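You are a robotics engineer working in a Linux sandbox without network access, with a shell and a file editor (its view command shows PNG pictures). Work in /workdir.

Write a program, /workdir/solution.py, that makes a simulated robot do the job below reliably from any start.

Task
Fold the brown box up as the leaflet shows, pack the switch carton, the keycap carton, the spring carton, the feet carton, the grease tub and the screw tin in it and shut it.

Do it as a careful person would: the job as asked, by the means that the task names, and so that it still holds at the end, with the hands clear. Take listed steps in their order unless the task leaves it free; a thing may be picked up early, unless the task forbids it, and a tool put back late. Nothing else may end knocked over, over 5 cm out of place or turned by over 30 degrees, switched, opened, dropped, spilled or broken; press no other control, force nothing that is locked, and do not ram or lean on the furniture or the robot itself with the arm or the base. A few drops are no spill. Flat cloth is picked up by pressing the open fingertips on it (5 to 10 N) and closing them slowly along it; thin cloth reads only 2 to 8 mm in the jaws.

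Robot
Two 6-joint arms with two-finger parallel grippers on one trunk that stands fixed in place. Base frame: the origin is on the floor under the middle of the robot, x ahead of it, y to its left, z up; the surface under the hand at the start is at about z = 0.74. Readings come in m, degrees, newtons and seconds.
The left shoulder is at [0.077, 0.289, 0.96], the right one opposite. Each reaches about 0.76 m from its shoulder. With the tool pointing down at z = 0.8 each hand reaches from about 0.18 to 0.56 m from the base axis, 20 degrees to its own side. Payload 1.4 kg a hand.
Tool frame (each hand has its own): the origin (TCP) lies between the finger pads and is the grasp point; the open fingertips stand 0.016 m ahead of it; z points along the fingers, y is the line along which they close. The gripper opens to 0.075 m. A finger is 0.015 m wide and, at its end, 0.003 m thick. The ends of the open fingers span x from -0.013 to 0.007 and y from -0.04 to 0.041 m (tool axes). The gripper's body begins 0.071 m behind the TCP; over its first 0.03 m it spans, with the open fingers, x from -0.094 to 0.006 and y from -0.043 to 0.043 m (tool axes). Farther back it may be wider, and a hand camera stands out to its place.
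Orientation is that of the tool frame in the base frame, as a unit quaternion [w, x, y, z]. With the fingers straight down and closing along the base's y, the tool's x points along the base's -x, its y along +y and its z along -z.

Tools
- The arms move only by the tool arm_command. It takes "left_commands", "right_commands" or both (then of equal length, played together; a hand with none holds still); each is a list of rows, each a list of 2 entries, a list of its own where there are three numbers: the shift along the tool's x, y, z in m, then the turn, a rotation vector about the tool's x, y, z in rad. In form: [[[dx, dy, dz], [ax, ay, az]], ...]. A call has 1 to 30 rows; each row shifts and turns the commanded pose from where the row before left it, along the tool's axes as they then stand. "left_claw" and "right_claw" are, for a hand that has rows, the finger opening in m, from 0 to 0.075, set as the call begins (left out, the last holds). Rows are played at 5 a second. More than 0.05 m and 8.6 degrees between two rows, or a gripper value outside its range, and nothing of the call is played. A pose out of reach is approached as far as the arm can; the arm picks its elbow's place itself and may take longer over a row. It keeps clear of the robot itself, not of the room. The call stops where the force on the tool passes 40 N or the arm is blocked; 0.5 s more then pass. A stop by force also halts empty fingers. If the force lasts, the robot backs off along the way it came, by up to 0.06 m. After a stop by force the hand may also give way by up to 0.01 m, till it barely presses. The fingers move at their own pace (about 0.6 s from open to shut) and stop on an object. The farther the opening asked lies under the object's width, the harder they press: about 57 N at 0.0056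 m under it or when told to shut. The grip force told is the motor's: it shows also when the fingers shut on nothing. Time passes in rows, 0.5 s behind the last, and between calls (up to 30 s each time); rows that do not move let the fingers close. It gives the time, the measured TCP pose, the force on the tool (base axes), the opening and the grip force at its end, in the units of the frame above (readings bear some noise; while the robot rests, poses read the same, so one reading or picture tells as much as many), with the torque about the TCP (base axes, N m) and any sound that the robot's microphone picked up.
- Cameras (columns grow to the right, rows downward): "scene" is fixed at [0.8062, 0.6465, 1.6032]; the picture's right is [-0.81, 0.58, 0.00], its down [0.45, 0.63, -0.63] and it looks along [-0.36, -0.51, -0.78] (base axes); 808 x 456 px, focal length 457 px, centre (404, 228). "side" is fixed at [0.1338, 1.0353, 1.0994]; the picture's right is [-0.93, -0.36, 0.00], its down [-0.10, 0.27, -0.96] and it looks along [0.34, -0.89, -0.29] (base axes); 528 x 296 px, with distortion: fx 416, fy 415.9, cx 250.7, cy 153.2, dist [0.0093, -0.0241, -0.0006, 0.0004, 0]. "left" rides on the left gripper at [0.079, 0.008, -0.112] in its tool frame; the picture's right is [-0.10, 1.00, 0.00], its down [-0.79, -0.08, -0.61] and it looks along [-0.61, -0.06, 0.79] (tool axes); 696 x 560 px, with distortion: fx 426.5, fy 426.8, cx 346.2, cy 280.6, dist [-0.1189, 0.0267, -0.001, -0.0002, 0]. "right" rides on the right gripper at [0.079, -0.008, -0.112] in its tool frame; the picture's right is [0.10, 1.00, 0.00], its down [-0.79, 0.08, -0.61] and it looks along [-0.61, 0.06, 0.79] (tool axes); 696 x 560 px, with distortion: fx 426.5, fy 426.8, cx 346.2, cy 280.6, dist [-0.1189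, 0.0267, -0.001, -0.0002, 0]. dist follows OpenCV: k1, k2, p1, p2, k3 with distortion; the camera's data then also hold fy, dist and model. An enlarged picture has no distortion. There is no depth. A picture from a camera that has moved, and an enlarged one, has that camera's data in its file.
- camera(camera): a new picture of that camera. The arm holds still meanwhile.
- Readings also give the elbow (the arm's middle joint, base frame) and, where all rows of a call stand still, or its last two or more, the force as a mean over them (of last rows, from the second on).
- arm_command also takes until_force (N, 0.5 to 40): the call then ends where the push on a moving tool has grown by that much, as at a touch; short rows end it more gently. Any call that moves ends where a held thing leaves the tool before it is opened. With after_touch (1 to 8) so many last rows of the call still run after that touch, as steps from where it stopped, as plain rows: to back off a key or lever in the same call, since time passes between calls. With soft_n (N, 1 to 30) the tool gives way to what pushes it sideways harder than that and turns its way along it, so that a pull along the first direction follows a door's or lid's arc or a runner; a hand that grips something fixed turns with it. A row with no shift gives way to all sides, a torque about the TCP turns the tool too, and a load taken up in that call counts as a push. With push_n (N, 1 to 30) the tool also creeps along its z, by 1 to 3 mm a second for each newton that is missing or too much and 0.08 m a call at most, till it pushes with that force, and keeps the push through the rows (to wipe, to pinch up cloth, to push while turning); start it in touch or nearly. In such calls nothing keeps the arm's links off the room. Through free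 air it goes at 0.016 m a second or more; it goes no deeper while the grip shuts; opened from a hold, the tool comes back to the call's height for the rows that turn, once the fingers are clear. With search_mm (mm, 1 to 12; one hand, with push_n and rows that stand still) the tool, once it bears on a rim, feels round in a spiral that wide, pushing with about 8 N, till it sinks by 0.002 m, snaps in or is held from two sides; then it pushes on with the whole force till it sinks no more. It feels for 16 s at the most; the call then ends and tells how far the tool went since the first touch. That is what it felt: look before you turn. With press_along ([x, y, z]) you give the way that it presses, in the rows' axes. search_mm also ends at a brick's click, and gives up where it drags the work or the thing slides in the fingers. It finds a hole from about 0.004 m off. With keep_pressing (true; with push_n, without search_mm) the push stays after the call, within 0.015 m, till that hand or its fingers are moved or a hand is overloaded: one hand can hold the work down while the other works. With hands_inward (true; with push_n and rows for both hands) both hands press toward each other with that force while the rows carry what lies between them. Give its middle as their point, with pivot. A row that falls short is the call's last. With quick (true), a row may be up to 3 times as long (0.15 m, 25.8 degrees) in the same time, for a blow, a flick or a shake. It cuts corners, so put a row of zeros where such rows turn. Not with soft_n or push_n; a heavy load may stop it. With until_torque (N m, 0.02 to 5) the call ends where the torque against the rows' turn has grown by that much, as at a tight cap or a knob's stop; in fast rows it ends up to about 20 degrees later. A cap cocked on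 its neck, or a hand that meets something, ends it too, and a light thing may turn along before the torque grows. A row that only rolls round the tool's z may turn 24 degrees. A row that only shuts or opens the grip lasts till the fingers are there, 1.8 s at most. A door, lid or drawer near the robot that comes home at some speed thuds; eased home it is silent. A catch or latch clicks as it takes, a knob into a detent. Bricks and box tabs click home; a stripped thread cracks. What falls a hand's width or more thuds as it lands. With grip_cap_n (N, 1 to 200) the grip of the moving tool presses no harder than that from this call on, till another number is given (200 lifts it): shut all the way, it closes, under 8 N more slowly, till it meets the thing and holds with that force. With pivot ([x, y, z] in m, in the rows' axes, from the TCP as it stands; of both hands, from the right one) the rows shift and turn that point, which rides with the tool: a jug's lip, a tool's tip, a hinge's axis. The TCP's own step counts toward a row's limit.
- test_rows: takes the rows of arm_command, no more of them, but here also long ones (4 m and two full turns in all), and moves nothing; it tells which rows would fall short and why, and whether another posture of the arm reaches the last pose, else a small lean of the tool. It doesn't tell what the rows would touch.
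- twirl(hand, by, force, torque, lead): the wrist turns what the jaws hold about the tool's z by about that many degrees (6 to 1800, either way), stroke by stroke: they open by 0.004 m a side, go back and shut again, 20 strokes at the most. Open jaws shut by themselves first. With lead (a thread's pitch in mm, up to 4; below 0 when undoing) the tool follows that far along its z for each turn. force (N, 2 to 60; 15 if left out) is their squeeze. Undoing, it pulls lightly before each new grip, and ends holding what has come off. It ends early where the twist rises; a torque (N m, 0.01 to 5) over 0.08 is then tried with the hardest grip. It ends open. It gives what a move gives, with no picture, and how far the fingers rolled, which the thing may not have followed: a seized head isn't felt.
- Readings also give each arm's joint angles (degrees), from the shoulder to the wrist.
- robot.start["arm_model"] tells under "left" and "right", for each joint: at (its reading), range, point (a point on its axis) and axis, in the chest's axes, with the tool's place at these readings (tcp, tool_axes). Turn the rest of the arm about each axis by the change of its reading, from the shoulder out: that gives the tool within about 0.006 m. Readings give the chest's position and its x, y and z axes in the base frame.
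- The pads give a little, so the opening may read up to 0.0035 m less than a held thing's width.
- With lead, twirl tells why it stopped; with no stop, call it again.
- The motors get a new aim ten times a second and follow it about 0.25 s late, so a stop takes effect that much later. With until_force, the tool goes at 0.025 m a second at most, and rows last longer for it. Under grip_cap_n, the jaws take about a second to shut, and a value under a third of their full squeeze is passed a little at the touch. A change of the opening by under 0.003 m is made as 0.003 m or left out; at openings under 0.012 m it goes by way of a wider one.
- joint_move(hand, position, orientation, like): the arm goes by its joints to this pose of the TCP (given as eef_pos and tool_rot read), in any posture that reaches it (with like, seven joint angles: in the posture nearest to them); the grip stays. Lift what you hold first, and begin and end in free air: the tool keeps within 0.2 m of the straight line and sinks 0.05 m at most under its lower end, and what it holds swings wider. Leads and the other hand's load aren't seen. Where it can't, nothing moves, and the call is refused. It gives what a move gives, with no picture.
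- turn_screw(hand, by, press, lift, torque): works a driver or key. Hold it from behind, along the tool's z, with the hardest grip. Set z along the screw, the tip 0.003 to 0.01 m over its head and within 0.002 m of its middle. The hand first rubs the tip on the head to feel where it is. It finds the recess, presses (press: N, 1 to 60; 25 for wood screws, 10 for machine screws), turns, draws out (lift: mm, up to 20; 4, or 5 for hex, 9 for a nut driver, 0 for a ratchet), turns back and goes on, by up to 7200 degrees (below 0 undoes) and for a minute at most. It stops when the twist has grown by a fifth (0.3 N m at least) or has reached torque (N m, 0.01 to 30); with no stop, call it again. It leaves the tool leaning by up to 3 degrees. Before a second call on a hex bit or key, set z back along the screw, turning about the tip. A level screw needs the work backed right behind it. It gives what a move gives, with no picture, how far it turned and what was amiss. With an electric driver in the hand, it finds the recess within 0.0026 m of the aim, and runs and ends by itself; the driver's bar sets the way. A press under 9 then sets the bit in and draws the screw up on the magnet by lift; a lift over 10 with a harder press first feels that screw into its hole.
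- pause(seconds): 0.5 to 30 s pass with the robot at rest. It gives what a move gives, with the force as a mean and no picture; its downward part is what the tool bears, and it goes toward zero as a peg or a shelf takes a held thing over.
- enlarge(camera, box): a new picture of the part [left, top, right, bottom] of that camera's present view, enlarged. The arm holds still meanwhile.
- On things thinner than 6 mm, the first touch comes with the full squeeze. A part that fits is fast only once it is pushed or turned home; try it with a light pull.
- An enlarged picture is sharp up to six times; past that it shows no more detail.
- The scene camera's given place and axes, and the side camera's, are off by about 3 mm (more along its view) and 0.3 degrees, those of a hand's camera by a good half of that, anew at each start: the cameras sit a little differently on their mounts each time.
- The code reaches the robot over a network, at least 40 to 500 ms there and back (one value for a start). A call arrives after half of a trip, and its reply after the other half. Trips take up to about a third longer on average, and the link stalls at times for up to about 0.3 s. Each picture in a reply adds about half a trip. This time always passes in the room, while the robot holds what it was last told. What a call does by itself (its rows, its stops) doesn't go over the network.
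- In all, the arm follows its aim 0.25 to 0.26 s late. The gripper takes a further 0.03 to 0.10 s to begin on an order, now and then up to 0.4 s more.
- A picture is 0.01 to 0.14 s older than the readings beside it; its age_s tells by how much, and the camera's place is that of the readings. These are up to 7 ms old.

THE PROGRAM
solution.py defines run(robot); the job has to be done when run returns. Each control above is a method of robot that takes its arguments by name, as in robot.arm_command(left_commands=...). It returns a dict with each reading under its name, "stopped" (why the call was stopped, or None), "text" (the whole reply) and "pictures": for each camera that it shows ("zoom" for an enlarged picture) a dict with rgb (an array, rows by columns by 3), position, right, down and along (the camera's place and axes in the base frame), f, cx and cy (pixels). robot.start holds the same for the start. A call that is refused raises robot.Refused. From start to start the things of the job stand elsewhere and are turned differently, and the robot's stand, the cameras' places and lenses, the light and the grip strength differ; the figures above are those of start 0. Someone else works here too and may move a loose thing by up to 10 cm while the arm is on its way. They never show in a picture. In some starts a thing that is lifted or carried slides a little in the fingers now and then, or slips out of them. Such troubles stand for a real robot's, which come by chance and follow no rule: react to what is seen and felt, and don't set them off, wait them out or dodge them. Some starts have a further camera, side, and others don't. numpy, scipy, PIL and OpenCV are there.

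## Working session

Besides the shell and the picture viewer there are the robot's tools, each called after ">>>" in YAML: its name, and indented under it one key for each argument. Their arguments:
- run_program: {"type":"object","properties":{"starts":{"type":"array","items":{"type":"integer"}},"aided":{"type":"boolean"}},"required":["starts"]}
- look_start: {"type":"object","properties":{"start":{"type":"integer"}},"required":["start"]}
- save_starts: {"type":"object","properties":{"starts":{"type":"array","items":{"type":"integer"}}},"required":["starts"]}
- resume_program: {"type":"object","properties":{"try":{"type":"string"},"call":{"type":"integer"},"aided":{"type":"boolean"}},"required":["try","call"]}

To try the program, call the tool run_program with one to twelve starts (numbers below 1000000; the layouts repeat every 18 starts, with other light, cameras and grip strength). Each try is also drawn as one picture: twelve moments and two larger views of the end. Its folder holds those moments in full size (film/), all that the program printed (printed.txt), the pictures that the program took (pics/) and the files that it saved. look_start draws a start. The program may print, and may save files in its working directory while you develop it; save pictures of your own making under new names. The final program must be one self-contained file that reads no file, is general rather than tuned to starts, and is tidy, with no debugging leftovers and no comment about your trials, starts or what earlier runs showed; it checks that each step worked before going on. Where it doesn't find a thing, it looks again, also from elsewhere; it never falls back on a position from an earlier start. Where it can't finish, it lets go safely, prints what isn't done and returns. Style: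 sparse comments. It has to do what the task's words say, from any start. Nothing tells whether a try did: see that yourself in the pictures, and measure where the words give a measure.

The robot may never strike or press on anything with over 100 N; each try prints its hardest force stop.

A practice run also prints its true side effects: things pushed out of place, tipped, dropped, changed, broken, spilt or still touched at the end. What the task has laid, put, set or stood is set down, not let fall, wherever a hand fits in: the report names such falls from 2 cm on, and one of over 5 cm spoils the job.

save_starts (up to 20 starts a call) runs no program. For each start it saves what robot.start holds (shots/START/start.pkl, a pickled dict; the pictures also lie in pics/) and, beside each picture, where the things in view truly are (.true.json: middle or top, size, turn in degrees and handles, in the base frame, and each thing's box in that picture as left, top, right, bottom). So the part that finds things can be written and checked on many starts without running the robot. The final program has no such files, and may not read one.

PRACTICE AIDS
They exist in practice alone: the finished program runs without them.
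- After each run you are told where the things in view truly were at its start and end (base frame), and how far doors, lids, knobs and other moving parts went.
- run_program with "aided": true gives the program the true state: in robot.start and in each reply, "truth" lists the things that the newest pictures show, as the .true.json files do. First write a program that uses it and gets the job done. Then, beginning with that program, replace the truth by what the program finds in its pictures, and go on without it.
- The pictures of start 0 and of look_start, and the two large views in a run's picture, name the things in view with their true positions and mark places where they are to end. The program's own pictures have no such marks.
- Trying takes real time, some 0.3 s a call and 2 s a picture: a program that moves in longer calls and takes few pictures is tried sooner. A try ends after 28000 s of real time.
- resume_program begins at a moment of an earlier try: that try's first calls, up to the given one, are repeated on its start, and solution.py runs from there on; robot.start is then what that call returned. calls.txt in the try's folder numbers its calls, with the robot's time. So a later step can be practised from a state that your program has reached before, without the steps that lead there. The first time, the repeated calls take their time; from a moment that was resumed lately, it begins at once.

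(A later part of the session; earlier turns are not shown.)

```bash
cd /workdir && grep -n "^class \|^def \|    def " see.py things.py act.py job.py fold.py pack.py kin.py | cut -c1-150
```

```text
see.py:10:def _blank():
see.py:14:    def mirrored(half):
see.py:27:        def side(points):
see.py:48:class Box(dict):
see.py:51:    def __init__(self, *args, **values):
see.py:55:    def but(self, *args, **values):
see.py:61:    def frame(self):
see.py:65:    def panels(self):
see.py:73:def _free_edges(step=0.006):
see.py:90:def _within(outline, points, margin=0.0):
see.py:101:class View:
see.py:104:    def __init__(self, picture, T=None):
see.py:116:    def pixels(self, points, T=None):
see.py:128:    def sample(self, image, uv):
see.py:134:    def shows(self, uv, margin=3):
see.py:139:    def hide(self, solids):
see.py:147:def block(x, y, z):
see.py:151:def hand_solids(opening, grow=0.0):
see.py:166:def edge_points(box):
see.py:174:def unblocked(box, eye, points, own):
see.py:188:def seen_edges(view, box, T, panels=None):
see.py:207:def profiles(view, uv, out, reach):
see.py:217:def nudge(T, d, about):
see.py:223:def adjust(views, model, count, reaches, panels=None):
see.py:237:        def misses(x):
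see.py:253:def find_steps(view, uv, out, reach, strength_of):
see.py:266:def robust_step(misses, x, weights, reach):
see.py:276:def fit(views, box, free, loose, reaches=(8, 5, 3, 2, 2), panels=None):
see.py:286:    def model(x):
see.py:297:def tally(report, names=NAMES):
see.py:302:def share(report, names=NAMES):
see.py:307:def merit(report):
see.py:311:def best_fit(views, boxes, free, loose, reaches, panels=None):
see.py:325:def offspring(name):
see.py:329:def likely(views, box, name, shown):
see.py:349:def fit_folds(views, box, free, loose):
see.py:364:def lineage(name):
see.py:368:def edge_maps(view, blur, grey=None):
see.py:382:def map_score(view, maps, uv, out):
see.py:391:def seek_camera(view, box, pixels=60, degrees=6):
see.py:402:        def turned(a, b):
see.py:413:def seek_box(view, box, span=0.16, degrees=45):
see.py:437:def finger_outline(opening):
see.py:453:def fit_mount(views, mount, opening):
see.py:457:    def camera(x):
see.py:467:        def misses(x):
things.py:14:class Thing:
things.py:15:    def __init__(self, name, T, size=None, score=0.0):
things.py:20:    def middle(self):
things.py:24:    def top(self):
things.py:28:    def round(self):
things.py:31:    def width(self, turn):
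things.py:35:    def at(self, T):
things.py:38:    def gap(self, points):
things.py:43:    def edges(self):
things.py:57:def tint(light, name):
things.py:65:def patches(view, name):
things.py:79:def circle(view, middle, radius):
things.py:84:def footing(view, middle):
things.py:90:def outline_scores(view, maps, thing, shifts):
things.py:105:def find_things(view, name, near=None):
things.py:132:def shine(view, thing):
act.py:10:def surface(solids, step=0.009):
act.py:29:class Trouble(Exception):
act.py:33:class NoWay(Trouble):
act.py:37:def between(A, B, u):
act.py:42:def line(A, B, step=0.03, degrees=7.0):
act.py:49:def shifted(T, by):
act.py:53:def spine(joints):
act.py:57:class Arm:
act.py:60:    def __init__(self, name, start):
act.py:72:    def update(self, reply):
act.py:78:    def restart(self, q=None):
act.py:84:    def true(self, q):
act.py:88:    def now(self):
act.py:92:    def goal(self):
act.py:96:    def miss(self):
act.py:100:    def joints(self, T):
act.py:103:    def room(self, q):
act.py:108:    def plan(self, path):
act.py:121:    def lag(self):
act.py:127:    def aim(self):
act.py:135:    def give(self, way):
act.py:141:    def missing(self, way):
act.py:145:    def bow(self):
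act.py:149:    def advance(self, q, push):
act.py:155:    def bones(self, q):
act.py:162:    def solids(self, q):
act.py:167:    def cloud(self, q, opening):
act.py:173:    def hull(self, poses=None):
act.py:180:class Rig:
act.py:183:    def __init__(self, robot):
act.py:190:    def call(self, control, **arguments):
act.py:205:    def send(self, aims, claws, **options):
act.py:237:    def play(self, paths, claws=None, pushes=None, **options):
act.py:258:    def move(self, arm, *goals, step=0.03, degrees=7.0, claw=None, push=None, **options):
act.py:264:    def press(self, arm, push, rows=2):
act.py:267:    def track(self, arm, T, ways, claw=None, share=0.0):
act.py:277:    def grip(self, arm, claw, rows=3, **options):
act.py:280:    def settle(self, arm, within=0.0008, tries=4):
act.py:291:    def swing(self, arm, T):
act.py:300:    def picture(self, name, around=None, size=None):
job.py:10:def leaning(degrees, toward, y):
job.py:16:def at(point, R, tip=TIP):
job.py:21:def crease(box, name):
job.py:28:def width(name):
job.py:33:def polar(r, degrees, along=0.0):
job.py:37:def astride(degrees, lean, flip):
job.py:43:def corner(lean, y=0.0):
job.py:48:def settled(rest, held, seconds):
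job.py:53:def sweep(turn):
job.py:58:def stride(a, b, step):
job.py:62:def card_gap(box, points, names):
job.py:74:class Worker:
job.py:77:    def __init__(self, robot):
job.py:87:    def other(self, arm):
job.py:90:    def gap(self, arm, q, opening, box=None, touched=(), other=None):
job.py:110:    def choose(self, options, touched, what, avoid=None):
job.py:140:    def route(self, arm, goal, opening):
job.py:146:        def clear(q):
job.py:150:        def grow(tree, q):
job.py:173:    def travel(self, arm, T, claw=None):
job.py:180:    def approach(self, arm, aim, **spreads):
job.py:190:    def withdraw(self, arm, by=0.045):
job.py:197:    def home(self, arm):
job.py:200:    def vantage(self, arm, names):
job.py:211:    def pause(self, seconds):
job.py:216:    def find_blank(self):
job.py:227:    def survey(self):
job.py:265:    def calibrate(self, views):
job.py:272:        def placed(x):
job.py:275:        def misses(x):
job.py:295:    def overview(self, room=1.7):
job.py:300:    def look(self, *arms, afar=False, **spreads):
job.py:341:    def weigh(self, arm, spots, force, avoid=None):
job.py:343:        def tool(way, lift=0.0):
job.py:364:    def unweigh(self):
job.py:370:    def rest(self, arm):
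job.py:377:        def cost(option):
fold.py:11:def stationed(box, station):
fold.py:15:def apart(a, b):
fold.py:20:def blend(a, b, u):
fold.py:24:def tipped(box, degrees, hinge="back"):
fold.py:30:def bent(box, name, by):
fold.py:36:def squared(box, name):
fold.py:40:def slope(box):
fold.py:44:def spread(box):
fold.py:49:def face(box, name, r, off=0.0):
fold.py:54:class Grasp:
fold.py:57:    def __init__(self, name, r, along, slant, flip, inset=0.0):
fold.py:60:    def __repr__(self):
fold.py:63:    def tool(self, box, back=0.0, aside=0.0):
fold.py:69:def wall_grasps(name):
fold.py:75:class Folder(Worker):
fold.py:76:    def inland(self, along=0.0):
fold.py:81:    def drag(self):
fold.py:90:            def tool(way, lift=0.0):
fold.py:110:    def hook(self):
fold.py:114:        def tool(way, opening, degrees, lift=0.0):
fold.py:118:        def jaws(first):
fold.py:153:    def doubt(self, name, degrees):
fold.py:156:    def grips(self, arm):
fold.py:159:    def pinch(self, grasps, plans, aheads=(0,), arms=None, spots=None, avoid=None, also=()):
fold.py:166:        def onset(grasp, ahead, back):
fold.py:201:    def check_holds(self):
fold.py:206:    def steer(self, arms, box, pushes=None, step=0.01, degrees=4.0):
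fold.py:217:    def release(self, arm):
fold.py:222:    def carry(self, arm, place):
fold.py:235:    def bring(self, station, within=0.015):
fold.py:255:    def hold(self, arm, station, force=10):
fold.py:274:    def overbend(self, arm, name, to, rest):
fold.py:282:    def lever(self):
fold.py:302:    def side(self, name, station):
fold.py:337:    def sides(self):
fold.py:342:    def bend(self, name, grasps, least, angles, aheads=(0,), yields=(), **more):
fold.py:358:    def ears(self):
fold.py:373:    def front(self):
fold.py:402:    def roll(self):
fold.py:406:        def shape(angle):
fold.py:414:        def hand(angle):
fold.py:418:        def tool(way, angle=0.0, back=0.0):
fold.py:447:    def clamp(self):
fold.py:451:        def tool(slant, inward=0.0, lean=0.0, height=12.0):
fold.py:473:    def seat(self):
fold.py:477:        def tool(way, lift=0.0):
fold.py:507:    def wall(self):
fold.py:529:    def back(self):
fold.py:558:    def wings(self):
fold.py:567:    def tuck(self):
fold.py:588:    def unhand(self):
fold.py:595:    def poke(self, point, lean, way, opening=0.0):
fold.py:600:    def prop(self):
fold.py:604:        def tool(way, off):
fold.py:616:    def cradle(self, way, box, off=0.0):
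fold.py:622:    def lower(self):
fold.py:642:    def insert(self, hold):
fold.py:647:        def tool(way, box, off=0.0):
fold.py:650:        def course():
fold.py:681:    def shut(self):
pack.py:9:def gripping(thing, turn, lean, lift=0.0):
pack.py:15:def inside(thing, margin=0.0):
pack.py:22:class Job(Folder):
pack.py:23:    def note(self, thing):
pack.py:31:    def forget(self, name):
pack.py:35:    def known(self):
pack.py:38:    def stocktake(self):
pack.py:63:    def spot(self, name, near):
pack.py:73:    def berth(self, thing, turn, lean, owners=BERTHS):
pack.py:87:    def grip_for(self, thing):
pack.py:103:    def take(self, name):
pack.py:133:    def set_down(self, thing, turn, lean):
pack.py:146:    def stow(self, thing, turn, lean):
pack.py:163:    def pack(self, name):
pack.py:180:    def let_go(self):
pack.py:209:    def work(self):
kin.py:18:def unit(v):
kin.py:23:def rot(axis, degrees):
kin.py:27:def rotvec(R):
kin.py:31:def from_quat(q):
kin.py:35:def to_quat(R):
kin.py:40:def pose(p, R=None):
kin.py:48:def inv(T):
kin.py:52:def apply(T, p):
kin.py:56:def frame(z, y):
kin.py:62:def turn_about(point, axis, angle):
kin.py:68:class Chain:
kin.py:71:    def __init__(self, model, chest):
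kin.py:88:    def links(self, q):
kin.py:95:    def forward(self, q):
kin.py:98:    def jacobian(self, q):
kin.py:108:    def guess(self, goal):
kin.py:124:    def solve(self, goal, q):
```

```bash
cd /workdir && cat job.py
```

```text
# ---------------------------------------------------------------- moving about

FAR = 0.64
KEEP, SAG, CREEP = 0.6, 2.0, 5.5
LEVERS = np.array([0.5, 0.5, 0.4, 0.25, 0.25, 0.22])


def leaning(degrees, toward, y):
    """Tool axes: fingers down but leaning so that they point toward a compass angle; y is the closing line's angle."""
    heading = rot(EZ, toward) @ EX
    return rot(np.cross(heading, EZ), degrees) @ frame(-EZ, rot(EZ, y) @ EX)


def at(point, R, tip=TIP):
    """The tool pose that puts its point tip at a point given in mm."""
    return pose(np.asarray(point, float) / 1000 - R @ tip, R)


def crease(box, name):
    """A crease's frame: x across the flat panel, y along the crease from its middle, z out of the parent's inner face."""
    parent, point, axis, outline = PANELS[name]
    middle = point + axis * ((outline - point) @ axis).mean()
    return box.panels()[parent] @ pose(middle, np.column_stack([np.cross(EZ, axis), -axis, EZ]))


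def width(name):
    _, point, axis, outline = PANELS[name]
    return 1000 * ((outline - point) @ np.cross(EZ, axis)).max()


def polar(r, degrees, along=0.0):
    return np.array([r * math.cos(math.radians(degrees)), along, r * math.sin(math.radians(degrees))])


def astride(degrees, lean, flip):
    """Tool axes in a crease's frame, with the fingers flat along a panel folded that far."""
    z, x = -polar(1, degrees), flip * EY
    return np.column_stack([x, np.cross(z, x), z]) @ turn_about(0 * EY, EY, math.radians(lean))[:3, :3]


def corner(lean, y=0.0):
    """The point of the fingertip that leads when the hand leans."""
    return TIP + [-0.005 * np.clip(lean / 10, -1, 1), y / 1000, 0]


def settled(rest, held, seconds):
    """Where a crease springs back to after being held folded."""
    return max(rest, rest + (KEEP * held - SAG - rest) * (1 - math.exp(-seconds / CREEP)))


def sweep(turn):
    """About how far the hand goes when the joints turn that much."""
    return np.abs(turn * LEVERS).max()


def stride(a, b, step):
    return list(np.linspace(a, b, math.ceil(sweep(b - a) / step + 1e-9) + 1)[1:])


def card_gap(box, points, names):
    least, frames = 1.0, box.panels()
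    for name in names:
        outline = PANELS[name][3]
        p = apply(inv(frames[name]), points)
        edge = np.roll(outline, -1, 0) - outline
        normal = np.c_[edge[:, 1], -edge[:, 0]] / np.linalg.norm(edge, axis=1)[:, None]
        beside = (p[:, :2] @ normal.T - (outline[:, :2] * normal).sum(1)).max(1)
        least = min(least, np.hypot(np.maximum(beside, 0), p[:, 2]).min() - CARD / 2)
    return least


class Worker:
    """Knows where the box is and keeps the arms clear of it, of the room and of each other."""

    def __init__(self, robot):
        self.rig = Rig(robot)
        self.left, self.right = self.rig.left, self.rig.right
        self.box = Box(x=0.45, y=0.2)
        self.stock = 0.04
        self.loose, self.packed = {}, {}
        self.weight, self.holds = None, {}
        self.locked = set()
        self.chance = np.random.default_rng(0)

    def other(self, arm):
        return self.rig.arms[OTHER[arm.name]]

    def gap(self, arm, q, opening, box=None, touched=(), other=None):
        """The least room round an arm, in m; the fingers may meet what touched names."""
        box = box or self.box
        fingers, body, bones = arm.cloud(q, opening)
        hand = np.r_[fingers, body]
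        other = self.other(arm).hull() if other is None else other
        gaps = [body[:, 2].min() - TABLE, fingers[:, 2].min() - TABLE + 0.014 * ("table" in touched) + ("edge" in touched),
                bones[:, 2].min() - BONE - TABLE, (hand - PLATFORM)[:, [0, 2]].max(1).min(),
                np.maximum(FAR + 0.45 * (hand[:, 2] - TABLE) - hand[:, 0], -0.08 - hand[:, 1]).min(),
                np.maximum(hand[:, 1] + 0.02, hand[:, 2] - TABLE - self.stock).min() if "board" not in touched else 1.0,
                card_gap(box, body, NAMES), card_gap(box, bones, NAMES) - BONE,
                card_gap(box, fingers, [name for name in NAMES if name not in touched]),
                cKDTree(bones[:12]).query(body)[0].min() - BONE - 0.008]
        for tree, radius in other:
            gaps += [tree.query(hand[::4])[0].min() - radius - 0.016, tree.query(bones)[0].min() - radius - BONE - 0.02]
        gaps += [thing.gap(points) for things, points in ((self.loose, hand), (self.packed, apply(inv(box.frame), hand)))
                 for name, thing in things.items() if name not in touched]
        self.why = int(np.argmin(gaps))
        return min(gaps)

    def choose(self, options, touched, what, avoid=None):
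        """The best of options (cost, arm, way, [(pose, opening, box), ...]) that is within reach and clear.

        avoid stands in for the other arm's present hull."""
        ranked = []
        for cost, arm, way, keys in options:
            room = 15.0
            for T, _, _ in keys:
                room = min(room, arm.room(arm.joints(T)))
                if room < 3:
                    break
            else:
                ranked.append((cost - 0.5 * room, len(ranked), arm, way, keys))
        best = (np.inf, None, None)
        hulls = {arm: self.other(arm).hull() if avoid is None else avoid for arm in (self.left, self.right)}
        for cost, _, arm, way, keys in sorted(ranked):
            if cost >= best[0]:
                break
            gap = 0.012
            for T, opening, box in keys:
                gap = min(gap, self.gap(arm, arm.joints(T), opening, box, touched, hulls[arm]))
                if gap < 0.003:
                    break
            else:
                best = min(best, (cost + 1500 * (0.012 - gap), arm, way), key=lambda b: b[0])
        if best[1] is None:
            raise NoWay(f"no hand gets at {what}")
        log('choose', what, best[1].name, str(best[2])[:40], round(best[0], 1), 'of', len(ranked))
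        return best[1:]

    def route(self, arm, goal, opening):
        """Postures that lead to a goal, keeping more room the farther they are from both ends."""
        other = self.other(arm).hull()
        ends = [(q, self.gap(arm, q, opening, other=other)) for q in (arm.want, goal)]
        room = min(3, arm.room(arm.want), arm.room(goal)) - 0.1

        def clear(q):
            needed = min([0.025] + [gap - 0.002 + 0.12 * sweep(q - end) for end, gap in ends])
            return arm.room(q) > room and self.gap(arm, q, opening, other=other) >= needed

        def grow(tree, q):
            way = min(tree, key=lambda way: np.linalg.norm((way[-1] - q) * LEVERS))
            steps = list(itertools.takewhile(clear, stride(way[-1], q, 0.016)))
            tree += [way + [step] for step in steps[::-3]]
            return way + steps[-1:]

        trees, home = [[[arm.want]], [[goal]]], arm.joints(self.home(arm))
        for n in range(500):
            via = self.chance.dirichlet([0.5] * 3) @ [arm.want, goal, home] + self.chance.normal(size=6) * 0.12 / LEVERS ** 0.7
            ways = [grow(trees[n % 2], via if n else goal)]
            ways.append(grow(trees[1 - n % 2], ways[0][-1]))
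            if np.allclose(ways[0][-1], ways[1][-1]):
                corners = ways[n % 2] + ways[1 - n % 2][-2::-1]
                break
        else:
            raise Trouble(f"the {arm.name} hand has no free way")
        path = [corners.pop(0)]
        while corners:
            last = next(i for i in range(len(corners))[::-1] if i == 0 or all(map(clear, stride(path[-1], corners[i], 0.016))))
            path += stride(path[-1], corners[last], 0.028) + [corners[last]]
            del corners[:last + 1]
        return path[1:]

    def travel(self, arm, T, claw=None):
        """Through free air to a pose."""
        if arm.adrift:
            self.rig.swing(arm, arm.now)
        path = self.route(arm, arm.plan([T])[0], max(arm.claw, claw or 0))
        self.rig.play({arm: path}, {} if claw is None else {arm: claw})

    def approach(self, arm, aim, **spreads):
        """Travels to the pose and opening that aim() gives, looks at the box from there and lines up with it."""
        before = self.box
        self.travel(arm, *aim())
        self.look(arm, **spreads)
        if apart(before, self.box) > 0.02:
            raise Trouble("the box has moved")
        self.rig.move(arm, aim()[0], step=0.01)
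        self.rig.settle(arm, 0.0015, 2)

    def withdraw(self, arm, by=0.045):
        """Draws the hand back along its fingers, as far as the arm can."""
        path = line(arm.goal, arm.goal @ pose(-by * EZ), 0.012)
        path = list(itertools.takewhile(lambda T: arm.room(arm.joints(T)) > 1, path))
        if path:
            self.rig.play({arm: path})

    def home(self, arm):
        return pose([0.27, 0.42, 0.96] if arm is self.left else [0.30, -0.22, 0.95], leaning(0, 0, 90))

    def vantage(self, arm, names):
        """A pose near home from which the hand's camera sees these panels above the fingers."""
        frames = self.box.panels()
        target = np.mean([apply(frames[name], PANELS[name][3]).mean(0) for name in names], 0)
        options = []
        for up, lean, toward, turn in itertools.product((0, 0.05), (0, 15, 30, 45), range(-120, 121, 20), (0, -30, 30, -60, 60)):
            T = pose(self.home(arm)[:3, 3] + up * EZ, leaning(lean, toward, toward + 90 + turn))
            ray = unit(apply(inv(T @ arm.mount), target))
            options.append((math.degrees(math.acos(ray @ unit((0, -0.33, 1)))) - 60 * up, arm, T, [(T, OPEN, self.box)]))
        return self.choose(options, (), "a place to look from")[1]

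    def pause(self, seconds):
        self.rig.call("pause", seconds=seconds)

    # ------------------------------------------------------------ looking

    def find_blank(self):
        for _ in range(3):
            scene = self.rig.picture("scene")
            self.box, report = fit([scene], seek_box(scene, Box(x=0.45, y=0.2)), dict(x=0.01, y=0.01, yaw=2), [None], (4, 3, 2, 2))
            log('blank', share(report), tally(report), [round(self.box[k], 3) for k in PLACE[:3]])
            if share(report) > 0.45:
                return
            self.rest(self.left)
            self.rest(self.right)
        raise Trouble("the blank isn't seen")

    def survey(self):
        """Finds the blank, and by it how far the arms and cameras truly are from where they read."""
        rig = self.rig
        for arm in (self.right, self.left):
            rig.swing(arm, self.home(arm))
        self.find_blank()
        centre = pose([self.box["x"], self.box["y"], TABLE])
        stations = {
            self.left: [((-30, 130, 130), 0, 0, 0), ((-60, -10, 70), 0, 0, 10), ((-90, -20, 70), 35, 200, 20),
                        ((-50, -60, 130), 10, 0, 90), ((-20, 30, 90), 35, -80, 45), ((-30, 30, 80), 45, 0, 90),
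                        ((-40, 40, 110), 10, 0, 160), ((-30, 90, 90), 0, 0, 90)],
            self.right: [((-80, -200, 130), 0, 0, 140), ((-50, -150, 120), 10, 60, 130), ((-30, -90, 80), 20, 60, 180),
                         ((-20, -30, 100), 40, 60, 150), ((-40, -60, 80), 35, 60, 70), ((-60, -120, 110), 30, 60, 220)]}
        views = {}
        for arm, places in stations.items():
            views[arm] = []
            for point, *angles in places:
                T = centre @ at(point, leaning(*angles))
                if arm.room(arm.joints(T)) > 3 and self.gap(arm, arm.joints(T), OPEN) > 0.035:
                    self.travel(arm, T, OPEN)
                    views[arm].append(rig.picture(arm.name))
            self.travel(arm, self.home(arm))
            arm.mount = fit_mount(views[arm], arm.mount, arm.opening)
            for view in list(views[arm]):
                view.T = arm.true(view.q) @ arm.mount
                seek_camera(view, self.box)
                report = fit([view], self.box, {}, [(0.015, 3, view.T[:3, 3] + 0.15 * view.T[:3, 2])], (12, 8, 5, 3, 2, 2))[1]
                log(arm.name, 'view', round(share(report), 2), report[0, 1].sum())
                if share(report) < 0.6 or report[0, 1].sum() < 40:
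                    views[arm].remove(view)
        before = self.box
        self.find_blank()
        if apart(before, self.box) > 0.006:
            raise Trouble("the blank has moved")
        if min(map(len, views.values())) < 2:
            raise Trouble("the hands' cameras don't show the blank")
        self.calibrate(views)

    def calibrate(self, views):
        """Finds the joints' zero errors and the blank's place that together explain the hand cameras' views."""
        box, B = self.box, self.box.frame
        spread = np.radians([1, 1.5, 2, 3, 2, 3])
        points = apply(inv(B), edge_points(box)[0] + EZ * CARD / 2)
        seen = {view: seen_edges(view, box, view.T) for arm in views for view in views[arm]}

        def placed(x):
            return box.but(x=box["x"] + 0.005 * x[0], y=box["y"] + 0.005 * x[1], yaw=box["yaw"] + 0.4 * x[2])

        def misses(x):
            out, moved = [x], apply(placed(x).frame, points)
            for arm, zero in zip(views, x[3:].reshape(2, 6) * spread):
                for view in views[arm]:
                    index, _, uv, normal = seen[view]
                    miss = ((view.pixels(moved[index], arm.chain.forward(view.q + zero) @ arm.mount) - uv) * normal).sum(1)
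                    out.append(miss * 1.5 / math.sqrt(len(miss)) * (1 + np.mean(miss ** 2) / 16) ** -0.3)
            return np.concatenate(out)

        result = least_squares(misses, np.zeros(15))
        log('calibration', result.x, 'px', np.array([np.linalg.norm(m) / 1.5 for m in np.split(result.fun[15:], np.cumsum([len(s[0]) for s in seen.values()])[:-1])]))
        self.box = placed(result.x)
        for arm, zero in zip(views, result.x[3:].reshape(2, 6) * spread):
            arm.zero = zero
        view = self.overview()
        view.T = self.box.frame @ inv(B) @ view.T
        report = fit([view], self.box, {}, [(0.004, 0.3, self.box.frame[:3, 3])])[1]
        self.rig.fixed["scene"].T = view.T @ inv(view.told) @ self.rig.fixed["scene"].told
        log('scene', share(report))

    def overview(self, room=1.7):
        corners = np.concatenate([apply(T, PANELS[name][3]) for name, T in self.box.panels().items()])
        middle = (corners.min(0) + corners.max(0)) / 2
        return self.rig.picture("scene", middle, room * np.linalg.norm(corners - middle, axis=1).max())

    def look(self, *arms, afar=False, **spreads):
        """Finds the box and its creases anew, given how unsure they are; corrects the arms' idea of their poses, too.

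        With afar, each of the arms first goes to where its camera shows the whole box."""
        free = {name: 2 for name in NAMES[1:] if self.box[name] and name not in self.locked}
        free.update(dict(x=0.006, y=0.006, yaw=2.0), **spreads)
        for grasp in self.holds.values():
            free.pop(grasp.name, None)
        place = {key: free[key] for key in PLACE if key in free}
        sure = [name for name in NAMES if all(free.get(crease, 0) < 8 for crease in lineage(name))]
        views, loose = [self.overview(1.7 + 0.4 * afar)], [None]
        box, report = fit(views, self.box, place, loose, (20, 12, 8, 5, 3, 2), sure)
        if share(report, sure) < 0.55:
            other, found = fit(views, seek_box(views[0], self.box, 0.11, 30), place, loose, (8, 5, 3, 2), sure)
            if share(found, sure) > 0.55 and tally(found, sure)[0] > max(40, 1.2 * tally(report, sure)[0]):
                box = other
            elif share(report, sure) < 0.4:
                box = self.box
        for arm in arms:
            if afar:
                self.travel(arm, self.vantage(arm, spreads))
            arm.fix = np.eye(4)
            views.append(self.rig.picture(arm.name))
            loose.append((0.002, 0.5, arm.now[:3, 3]))
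        starts = [view.T for view in views]
        self.box, report = fit_folds(views, box, free, loose)
        astray = {name: 10 for name in NAMES if free.get(name, 8) < 8
                  and tally(report, offspring(name))[1] > 12 and share(report, offspring(name)) < 0.35}
        if astray:
            log('astray', astray)
            for view, T in zip(views, starts):
                view.T = T
            self.box, report = fit_folds(views, box, dict(free, **astray), loose)
        for arm, view, start in zip(arms, views[1:], starts[1:]):
            arm.fix = view.T @ inv(start)
        check(self, views, report, spreads, arms[0] if arms else None)
        if tally(report)[1] > 30 and share(report) < 0.35:
            self.box = box
            raise Trouble("the box doesn't look as expected")
        return report

    def weigh(self, arm, spots, force, avoid=None):
        """Holds the box down by pressing shut fingers on it at one of the spots (panel, x, y in mm), clear of avoid."""
        def tool(way, lift=0.0):
            (_, x, y), *angles = way
            return self.box.frame @ at((x, y, 1.5 + lift), leaning(*angles))

        touched = [spot[0] for spot in spots] + ["table"]
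        if self.weight is arm:
            if self.gap(arm, arm.q, 0, touched=touched, other=avoid) > 0.005:
                return
            self.unweigh()
        away = apply(self.box.frame, np.r_[spots[0][1:], 0] / 1000) - arm.chain.points[0]
        heading = round(math.degrees(math.atan2(away[1], away[0])) - self.box["yaw"])
        ways = itertools.product(spots, (0, 15, 25, 35, 45), heading + np.array([0, -30, 30, -60, 60]), heading + np.arange(-180, 180, 45))
        options = [(2 * spots.index(way[0]) + 0.1 * abs(way[1] - 25), arm, way, [(tool(way, lift), 0, self.box) for lift in (0, 40)])
                   for way in ways]
        way = self.choose(options, touched, "a place to hold the box down", avoid)[1]
        arm.contact = TIP
        self.travel(arm, tool(way, 40), 0.0)
        self.rig.move(arm, tool(way, 8), tool(way), step=0.008)
        self.rig.press(arm, -min(force, 0.05 / np.linalg.norm(arm.give(EZ))) * EZ, 4)
        self.weight = arm

    def unweigh(self):
        arm, self.weight = self.weight, None
        if arm:
            self.rig.press(arm, 0 * EZ, 4)
            self.rig.move(arm, shifted(arm.goal, 0.04 * EZ), step=0.015)

    def rest(self, arm):
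        """Takes an arm out of the way, to where it hides least of the box from the scene camera."""
        if self.weight is arm:
            self.unweigh()
        scene, s = self.rig.fixed["scene"], 1 if arm is self.left else -1
        uv = scene.pixels(edge_points(self.box)[0])

        def cost(option):
            scene.hidden[:] = 0
            scene.hide(arm.solids(arm.joints(option[1])))
            return option[0] - scene.shows(uv).mean()

        places = [(0.0, self.home(arm)), (0.02, pose([0.06, s * 0.53, 0.96], leaning(0, 0, 90 + 90 * s))),
                  (0.2, pose([0.22, s * 0.16, 0.99], leaning(0, 0, 90 - 40 * s)))]
        places = [place for place in places if self.gap(arm, arm.joints(place[1]), arm.claw) > 0.03] or places
        self.travel(arm, min(places, key=cost)[1])
```

```bash
cd /workdir && sed -n 1,152p fold.py
```

```text
# ---------------------------------------------------------------- folding

WALLED = {"near": 90, "far": 90, "front": 90, "rim": 82, "inner": 98, "near front ear": 90, "far front ear": 90}
STATIONS = {"near side": (0.385, 0.215, 22), "ears": (0.388, 0.21, -10), "front": (0.385, 0.19, -6), "roll": (0.39, 0.115, 1),
            "near wing": (0.42, 0.105, 12), "far wing": (0.375, 0.125, 50), "packing": (0.38, 0.1, -4)}
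EDGE = 0.274


def stationed(box, station):
    return box.but(zip(PLACE, STATIONS[station] + (0, 0, 0)))


def apart(a, b):
    """About how far a corner of the base lies from its place in another state."""
    return math.hypot(a["x"] - b["x"], a["y"] - b["y"]) + 0.13 * math.radians(abs(a["yaw"] - b["yaw"]))


def blend(a, b, u):
    return a.but({key: a[key] + u * (b[key] - a[key]) for key in a})


def tipped(box, degrees, hinge="back"):
    """The box tipped about a crease so that its front rises, or for less than 0 about its front crease."""
    rise = PANELS[hinge][1][1] * math.sin(math.radians(abs(degrees)))
    return box.but({hinge: box[hinge] + max(degrees, 0)}, roll=-degrees, z=rise)


def bent(box, name, by):
    """The box with a panel turned further; creases in a row share the turn."""
    names = lineage(name)[:-1] if name in ("inner", "tuck") else [name]
    return box.but({name: box[name] + by / len(names) for name in names})


def squared(box, name):
    return box.but({name: max(box[name], 91)}) if name in ("near", "far") else box


def slope(box):
    return box["front"] + box["rim"] + box["inner"]


def spread(box):
    """How wide the jaws that cradle the lid can be, with the lower finger above the table."""
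    return 0.004 * round(np.interp(box["back"] + box["lid"], (35, 75), (8, 17)))


def face(box, name, r, off=0.0):
    """The point of a panel's outer face r (mm) from the middle of its crease, or off (mm) outside it."""
    return apply(crease(box, name), (polar(r, box[name]) + polar(1.5 + off, box[name] - 90)) / 1000)


class Grasp:
    """A hand's hold on a panel by its faces: r from the crease, along it, slanting toward its end."""

    def __init__(self, name, r, along, slant, flip, inset=0.0):
        self.name, self.r, self.along, self.slant, self.flip, self.inset = name, r, along, slant, flip, inset

    def __repr__(self):
        return str((self.r, self.along, self.slant, self.flip))

    def tool(self, box, back=0.0, aside=0.0):
        degrees = box[self.name]
        return crease(box, self.name) @ at(polar(self.r, degrees, self.along) + polar(aside - self.inset, degrees - 90),
                                           astride(degrees, self.flip * self.slant, self.flip), TIP + EZ * back / 1000)


def wall_grasps(name):
    r, inset = (22, 3.5) if name == "front" else (33, 0.0)
    return [(0.1 * abs(slant) + 0.03 * abs(along), Grasp(name, r, along, slant, flip, inset))
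            for along in (0, -25, 25, -45, 45) for slant in (0, 10, -10, 20, -20, 30, -30) for flip in (1, -1)]


class Folder(Worker):
    def inland(self, along=0.0):
        """How far a point of the near crease lies from the table's edge, in mm."""
        scene = self.rig.fixed["scene"]
        return 1000 * (apply(scene.told @ inv(scene.T) @ crease(self.box, "near"), along / 1000 * EY)[0] - EDGE)

    def drag(self):
        """Presses the shut left fingers on the flat base and slides the blank till its near side juts over the table's edge."""
        rig, arm = self.rig, self.left
        for _ in range(6):
            if abs(self.inland() - 19) < 7:
                return
            shift = np.array([(19 - self.inland()) / 1000, max(0.2 - self.box["y"], 0), 0])
            moved = self.box.but(x=self.box["x"] + shift[0], y=self.box["y"] + shift[1])

            def tool(way, lift=0.0):
                return self.box.frame @ at((way[0], 50, 1.5 + lift), leaning(0, 0, way[1]))

            options = [(-0.1 * way[0], arm, way, [(tool(way, lift), 0, self.box) for lift in (0, 40)] + [(shifted(tool(way), shift), 0, moved)])
                       for way in itertools.product((0, -30, -60), range(0, 360, 30))]
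            way = self.choose(options, ("base", "near", "table"), "the base")[1]
            arm.contact = TIP
            self.travel(arm, tool(way, 40), 0.0)
            rig.move(arm, tool(way, 8), tool(way), step=0.008)
            rig.press(arm, -11 * EZ, 4)
            rig.press(arm, 4.7 * unit(shift) - 11 * EZ, 3)
            rig.move(arm, shifted(tool(way), 1.1 * shift), step=0.008)
            state(self, arm)
            rig.press(arm, -11 * EZ, 3)
            rig.press(arm, 0 * EZ, 3)
            rig.move(arm, shifted(arm.goal, 0.04 * EZ), step=0.015)
            self.box = moved
            self.look(arm, x=0.015, y=0.015, yaw=5)
        raise Trouble("the blank doesn't slide")

    def hook(self):
        """With the near side jutting over the table's edge, one fingertip bears on its crease while the other lifts it from below."""
        rig, arm, rest = self.rig, self.left, max(self.box["near"], 0.0)

        def tool(way, opening, degrees, lift=0.0):
            along, lean, flip = way[:3]
            return crease(self.box, "near") @ at((-3, along, 1.5 + lift), astride(degrees, lean, flip), corner(lean, -flip * opening / 2))

        def jaws(first):
            """The openings that pass the side's edge and that meet it."""
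            return min((polar(50, rest)[0] + 13) / polar(1, first)[2], 74), 4.5 + polar(50, 90 - first + rest)[0]

        options = []
        for way in itertools.product(range(-60, 61, 15), (0, 10, -10, 20, -20, 30), (1, -1), (60, 66, 72, 82), (140, 136, 132, 127)):
            (first, last), (wide, narrow) = way[3:], jaws(way[3])
            if 8 < self.inland(way[0]) < 30 and 17 < 90 - first + rest < 46:
                keys = [(tool(way, wide, first, lift), wide / 1000, self.box) for lift in (0, 40)]
                keys += [(tool(way, narrow, last), narrow / 1000, self.box.but(near=rest + last - first))]
                options.append((0.2 * abs(way[1]) + abs(self.inland(way[0]) - 19) - 0.7 * (last - first), arm, way, keys))
        way = self.choose(options, ("near", "base", "edge"), "the near side's edge")[1]
        (first, last), (wide, narrow) = way[3:], jaws(way[3])
        arm.contact = corner(way[1], -way[2] * wide / 2)
        self.approach(arm, lambda: (tool(way, wide, first, 55), wide / 1000), near=3)
        rig.move(arm, tool(way, wide, first, 7), step=0.012)
        rig.settle(arm)
        rig.move(arm, tool(way, wide, first), step=0.003)
        rig.press(arm, -9 * EZ, 4)
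        tilt(self, arm, "near")
        rig.play({arm: [tool(way, narrow, first)] * 8}, {arm: 0.0}, grip_cap_n=4)
        narrow = 1000 * arm.opening
        arm.contact = corner(way[1], -way[2] * narrow / 2)
        tilt(self, arm, "near"); snap(self, 'shut')
        for degrees in np.linspace(first, last, 4)[1:]:
            rig.move(arm, tool(way, narrow, degrees), degrees=3, claw=0.0)
            tilt(self, arm, "near"); snap(self, f'{degrees:.0f}')
        self.pause(16)
        self.box["near"] = settled(rest, rest + last - first, 16)
        rig.move(arm, tool(way, narrow, 100), degrees=4)
        rig.play({arm: [tool(way, 72, 100)] * 3}, {arm: 0.072}, grip_cap_n=200)
        rig.press(arm, 0 * EZ, 4)
        rig.move(arm, tool(way, 72, 100, 10), tool(way, 72, 95, 55), step=0.015)
        self.look(arm, near=8)
```

```bash
cd /workdir && sed -n 152,402p fold.py
```

```text
    def doubt(self, name, degrees):
        return {} if name in self.locked else {name: degrees}

    def grips(self, arm):
        return arm.opening > 0.001 and self.rig.reply[arm.name + "_grasp_force"] > 0.8

    def pinch(self, grasps, plans, aheads=(0,), arms=None, spots=None, avoid=None, also=()):
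        """Takes a panel by its faces, so that one of the plans (cost, states of the box) can follow.

        grasps holds (cost, grasp); the hand may come at a low panel steeper, by one of aheads (degrees).
        With spots, the other hand first holds the box down at one of them."""
        rig, name = self.rig, grasps[0][1].name

        def onset(grasp, ahead, back):
            turned, sine = self.box.but({name: self.box[name] + ahead}), math.sin(math.radians(ahead))
            opening = 0.024 + 0.0004 * ahead + 0.003 * grasp.inset
            if abs(grasp.slant) > 50:
                return shifted(grasp.tool(turned, back), -self.box.panels()[name][:3, 2] * grasp.r * sine / 1000), opening
            back = back * (1 + 0.08 * grasp.inset) - 0.6 * max(ahead - 31, 0)
            return grasp.tool(turned, back, 0.5 * (grasp.r + width(name)) * sine), opening

        options = [(cost + more + 0.25 * ahead, arm, (grasp, ahead, plan),
                    [onset(grasp, ahead, back) + (self.box,) for back in (40, 0)] + [(grasp.tool(box), CARD, box) for box in plan])
                   for arm in arms or (self.left, self.right) for cost, grasp in grasps for more, plan in plans for ahead in aheads]
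        if grasps[0][1].inset:
            also = ("rim", "inner", "near front ear", "far front ear")
        while True:
            arm, (grasp, ahead, plan) = self.choose(options, (name,) + also, f"the {name} panel", [] if spots else avoid)
            try:
                if spots:
                    poses = [onset(grasp, ahead, back)[0] for back in (40, 0)] + [grasp.tool(box, back) for box in plan for back in (0, 45)]
                    self.weigh(self.other(arm), spots, 9, arm.hull(poses) + arm.hull())
                break
            except NoWay:
                options = [option for option in options if (option[2][0].slant, option[2][0].flip) != (grasp.slant, grasp.flip)]
        arm.contact = TIP
        self.approach(arm, lambda: onset(grasp, ahead, 40), **self.doubt(name, 3))
        rig.move(arm, onset(grasp, ahead, 0)[0], step=0.012)
        if (inv(arm.goal) @ arm.now)[2, 3] < -0.014:
            raise Trouble(f"the {arm.name} hand doesn't get over the {name} panel")
        self.box = bent(self.box, name, ahead)
        shut = grasp.tool(self.box)
        self.holds[arm] = grasp
        rig.play({arm: line(arm.goal, shut, 0.008) + [shut] * 3}, {arm: 0.0}, grip_cap_n=200)
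        state(self, arm)
        self.check_holds()
        return arm, plan

    def check_holds(self):
        for arm, grasp in self.holds.items():
            if not self.grips(arm) or arm.opening > 0.007 + 0.002 * grasp.inset:
                raise Trouble(f"the {arm.name} hand has no hold on the {grasp.name} panel")

    def steer(self, arms, box, pushes=None, step=0.01, degrees=4.0):
        """Brings the box to a new state by the panels that these arms hold."""
        n = 2
        for arm in arms:
            ends = [self.holds[arm].tool(blend(self.box, box, u)) for u in np.linspace(0, 1, 5)]
            n = max(n, math.ceil(sum(len(line(A, B, step / 10, degrees / 10)) for A, B in zip(ends[:-1], ends[1:])) / 10))
        states = [blend(self.box, box, (i + 1) / n) for i in range(n)]
        self.rig.play({arm: list(map(self.holds[arm].tool, states)) for arm in arms}, {}, pushes)
        self.box = Box(box)
        self.check_holds()

    def release(self, arm):
        self.rig.press(arm, 0 * EZ, 4)
        self.rig.grip(arm, 0.026 + 0.002 * self.holds.pop(arm).inset, grip_cap_n=200)
        self.withdraw(arm)

    def carry(self, arm, place):
        """Slides the box by the wall that an arm holds, lifting it a little."""
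        goal = self.box.but({key: place[key] for key in PLACE})
        self.rig.press(arm, -3 * EZ, 3)
        self.holds[arm].r += 1000 * np.clip((arm.now - arm.goal)[2, 3], -0.003, 0.008)
        if apart(self.box, goal) > 0.01:
            self.rig.press(arm, 1.5 * EZ, 2)
            self.steer([arm], goal, step=0.006, degrees=2)
            for _ in range(3):
                self.rig.track(arm, arm.goal, [(EX, -2.5, 2.5), (EY, -2.5, 2.5), (EZ, 1.5, 1.5)])
            state(self, arm)
            self.rig.press(arm, -1 * EZ, 3)

    def bring(self, station, within=0.015):
        """Draws the box to a station by whichever wall a hand gets at."""
        walls = ["front"] if "front" in self.locked else []
        walls += [name for name in ("near", "far") if self.box[name] > 65]
        for _ in range(3):
            goal = stationed(self.box, station)
            if apart(self.box, goal) < within:
                return
            for name in walls:
                plans = [(40 * (1 - part), [squared(blend(self.box, goal, u * part), name) for u in (0.5, 1)]) for part in (1, 0.5)]
                with contextlib.suppress(NoWay):
                    arm, plan = self.pinch(wall_grasps(name), plans, [squared(self.box, name)[name] - self.box[name]])
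                    break
            else:
                raise NoWay("no hand gets at the box")
            self.carry(arm, plan[1])
            self.release(arm)
            self.look(arm, **self.doubt(name, 5))
            self.rest(arm)

    def hold(self, arm, station, force=10):
        """The arm holds the box down at a station: the left by the near side, the right by the finished front wall."""
        if arm not in self.holds:
            self.bring(station, 0.06)
            name = "front" if arm is self.right else "near"
            placed = squared(stationed(self.box, station), name)
            if arm is self.right:
                grasps = wall_grasps("front")
                states = [tipped(placed, -16)] + [stationed(self.box, name) for name in ("near wing", "far wing", "packing")]
            else:
                best, states = (0, [tipped(placed, 21, "lid")]) if station == "ears" else (20, [tipped(placed, 14), stationed(placed, "roll")])
                grasps = [(0.6 * abs(slant - best), Grasp("near", 33, -42, slant, flip)) for slant in (20, 15, 10, 0) for flip in (1, -1)]
            self.pinch(grasps, [(0, states)], [placed[name] - self.box[name]], [arm])
        before = self.box
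        self.carry(arm, stationed(self.box, station))
        self.rig.press(arm, -force * EZ, 4)
        if self.box is not before:
            self.look()

    def overbend(self, arm, name, to, rest):
        """Holds a pinched panel far over till its crease has given, and brings it back to where it will stay."""
        self.steer([arm], self.box.but({name: to}), {arm: 0 * EZ}, degrees=3)
        snap(self, f'{name} {to}', 1000 * apply(inv(self.box.frame), arm.now[:3, 3]), 0.3); state(self, arm)
        self.pause(18)
        self.steer([arm], self.box.but({name: max(settled(rest, to, 99), 70)}), degrees=6)
        self.box[name] = settled(rest, to, 99)

    def lever(self):
        """The left hand tips the blank, so that the right can take the flat far side by its front ear and turn it up."""
        left, right, ear = self.left, self.right, "far front ear"
        self.hold(left, "ears", 0)
        flat = self.box
        self.steer([left], tipped(flat, 21, "lid"), degrees=2)
        self.look(roll=3, pitch=2, z=0.004, front=3, back=3, lid=3, far=3, **{ear: 3})
        grasps = [(0.1 * abs(slant + 10), Grasp(ear, 38, 0, slant, flip)) for slant in range(-30, 11, 5) for flip in (1, -1)]
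        plans = [(0.5 * (85 - to) + 0.1 * by, [self.box.but({ear: by}, far=a) for a in (to / 2, to)]) for to in (85, 75, 65) for by in (10, 25)]
        up = self.pinch(grasps, plans, (10, 20, 30), [right])[1][-1]
        self.steer([right], self.box.but({ear: up[ear]}, far=up["far"]), degrees=3)
        snap(self, 'far up', size=0.4); state(self, left); state(self, right)
        self.pause(12)
        self.steer([right], self.box.but({ear: settled(0, up[ear], 99)}, far=settled(0, up["far"], 14)))
        self.release(right)
        self.rest(right)
        self.steer([left], self.box.but({key: flat[key] for key in PLACE}, back=0, lid=5), degrees=3)
        self.release(left)
        self.look(left, near=5, far=8, lid=5, **{ear: 5})

    def side(self, name, station):
        """Raises a side wall and bends it over so far that it stays upright."""
        for _ in range(8):
            rest = self.box[name]
            if rest > 83:
                return
            upright = self.box.but({name: 90})
            placed = stationed(upright, station)
            course = [upright, blend(upright, placed, 0.5), placed]
            plans = [(1.5 * (153 - to), course + [placed.but({name: a}) for a in (120, to)]) for to in (153, 150, 146)]
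            if rest < 45 or apart(upright, placed) > 0.015:
                plans += [(40, course), (50, course[:2])]
            try:
                if rest < 25:
                    raise NoWay("too low to pinch")
                arm, plan = self.pinch(wall_grasps(name), plans, (5, 15, 25, 32, 40) if rest < 70 else (0,), [self.left])
            except NoWay:
                if rest > 60:
                    self.bring(station)
                elif name == "near":
                    self.drag()
                    self.hook()
                else:
                    self.lever()
                continue
            self.steer([arm], self.box.but({name: 90}), {arm: -3 * EZ})
            self.carry(arm, plan[-1])
            self.overbend(arm, name, plan[-1][name], rest)
            self.release(arm)
            # The flat front and back have pushed the ears outward.
            ears = offspring(name)[1:]
            self.box.update({ear: -13 for ear in ears})
            self.look(arm, **{crease: 5 for crease in [name] + ears})
        raise Trouble(f"the {name} side won't stay up")

    def sides(self):
        self.side("near", "near side")
        save(self, 'near')
        self.side("far", "ears")

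    def bend(self, name, grasps, least, angles, aheads=(0,), yields=(), **more):
        """Bends a standing panel far over, so that it springs back to least degrees or more."""
        for _ in range(4):
            rest = self.box[name]
            if rest >= least:
                break
            plans = [(angles[0] - to, [self.box.but(yields if a > 125 else (), **{name: a}) for a in np.linspace(max(rest, aheads[-1]), to, 5)])
                     for to in angles]
            arm, plan = self.pinch(grasps, plans, aheads, [self.left], **more)
            self.overbend(arm, name, plan[-1][name], rest)
            self.release(arm)
            self.look(arm, **{name: 8})
        if self.box[name] < least - 4:
            raise Trouble(f"the {name} won't stay folded")
        self.locked.add(name)

    def ears(self):
        for side, across in (("near", 1), ("far", -1)):
            names = [name for name in offspring(side)[1:] if name not in self.locked]
            if names and self.weight is None:
                self.bring("ears")
            for name in names:
                if self.weight is None or name == names[0]:
                    self.rest(self.left)
                up = np.sign(crease(self.box, name)[2, 1])
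                grasps = [(0.2 * abs(lean), Grasp(name, r, 8 * up, -up * (90 + lean), flip))
                          for r in (42, 38, 33) for lean in (0, 10, -10, -20, -30) for flip in (1, -1)]
                self.bend(name, grasps, 83, (152, 148, 144), (0, 14, 24), spots=[("inner", across * x, -172) for x in (75, 40, 0, -40)])
        self.rest(self.left)
        self.rest(self.right)

    def front(self):
        """The left hand tips the box so that the right can take the flat front by its faces and raise it."""
        rig, left, right = self.rig, self.left, self.right
        if self.box["front"] > 30:
            return
        self.hold(left, "front", 0)
        flat = self.box
        self.steer([left], tipped(flat, 14), {left: 1.0 * EZ}, degrees=2)
        self.look(roll=3, pitch=2, z=0.004, front=2, back=3)
        flat = flat.but({key: self.box[key] for key in ("x", "y", "yaw")})
        grasps = [(0.1 * abs(slant) + 0.05 * abs(along), Grasp("inner", 30, along, slant, flip))
                  for along in (0, -20, 20, -40, 40) for slant in (0, 15, -15, 30, -30) for flip in (1, -1)]
        plans = [(-1.0 * less, [flat.but(front=40, rim=3, inner=7), flat.but(front=90, inner=less)]) for less in (0, -6, -12, -18)]
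        half, up = self.pinch(grasps, plans, (20, 27, 34), [right])[1]
        right.contact = TIP + 0.037 * EZ
        self.steer([left, right], half, {left: -12 * EZ, right: 3 * half.panels()["front"][:3, 2]})
        for u in np.minimum(np.arange(1, 33) / 18, 1):
            box = blend(half, up, u)
            rig.track(right, self.holds[right].tool(box), [(box.panels()["front"][:3, 2], 0, 7)], share=0.4)
        self.box = up
        snap(self, 'front up', size=0.4); state(self, left); state(self, right)
        self.steer([right], up.but(front=settled(0, 90, 99)), {right: 0 * EZ, left: -12 * EZ})
        right.contact = TIP
        self.release(right)
        self.rest(right)
        self.look(front=8, rim=3, inner=8)
        if self.box["front"] < 30:
            raise Trouble("the front wall won't stay up")

    def roll(self):
```

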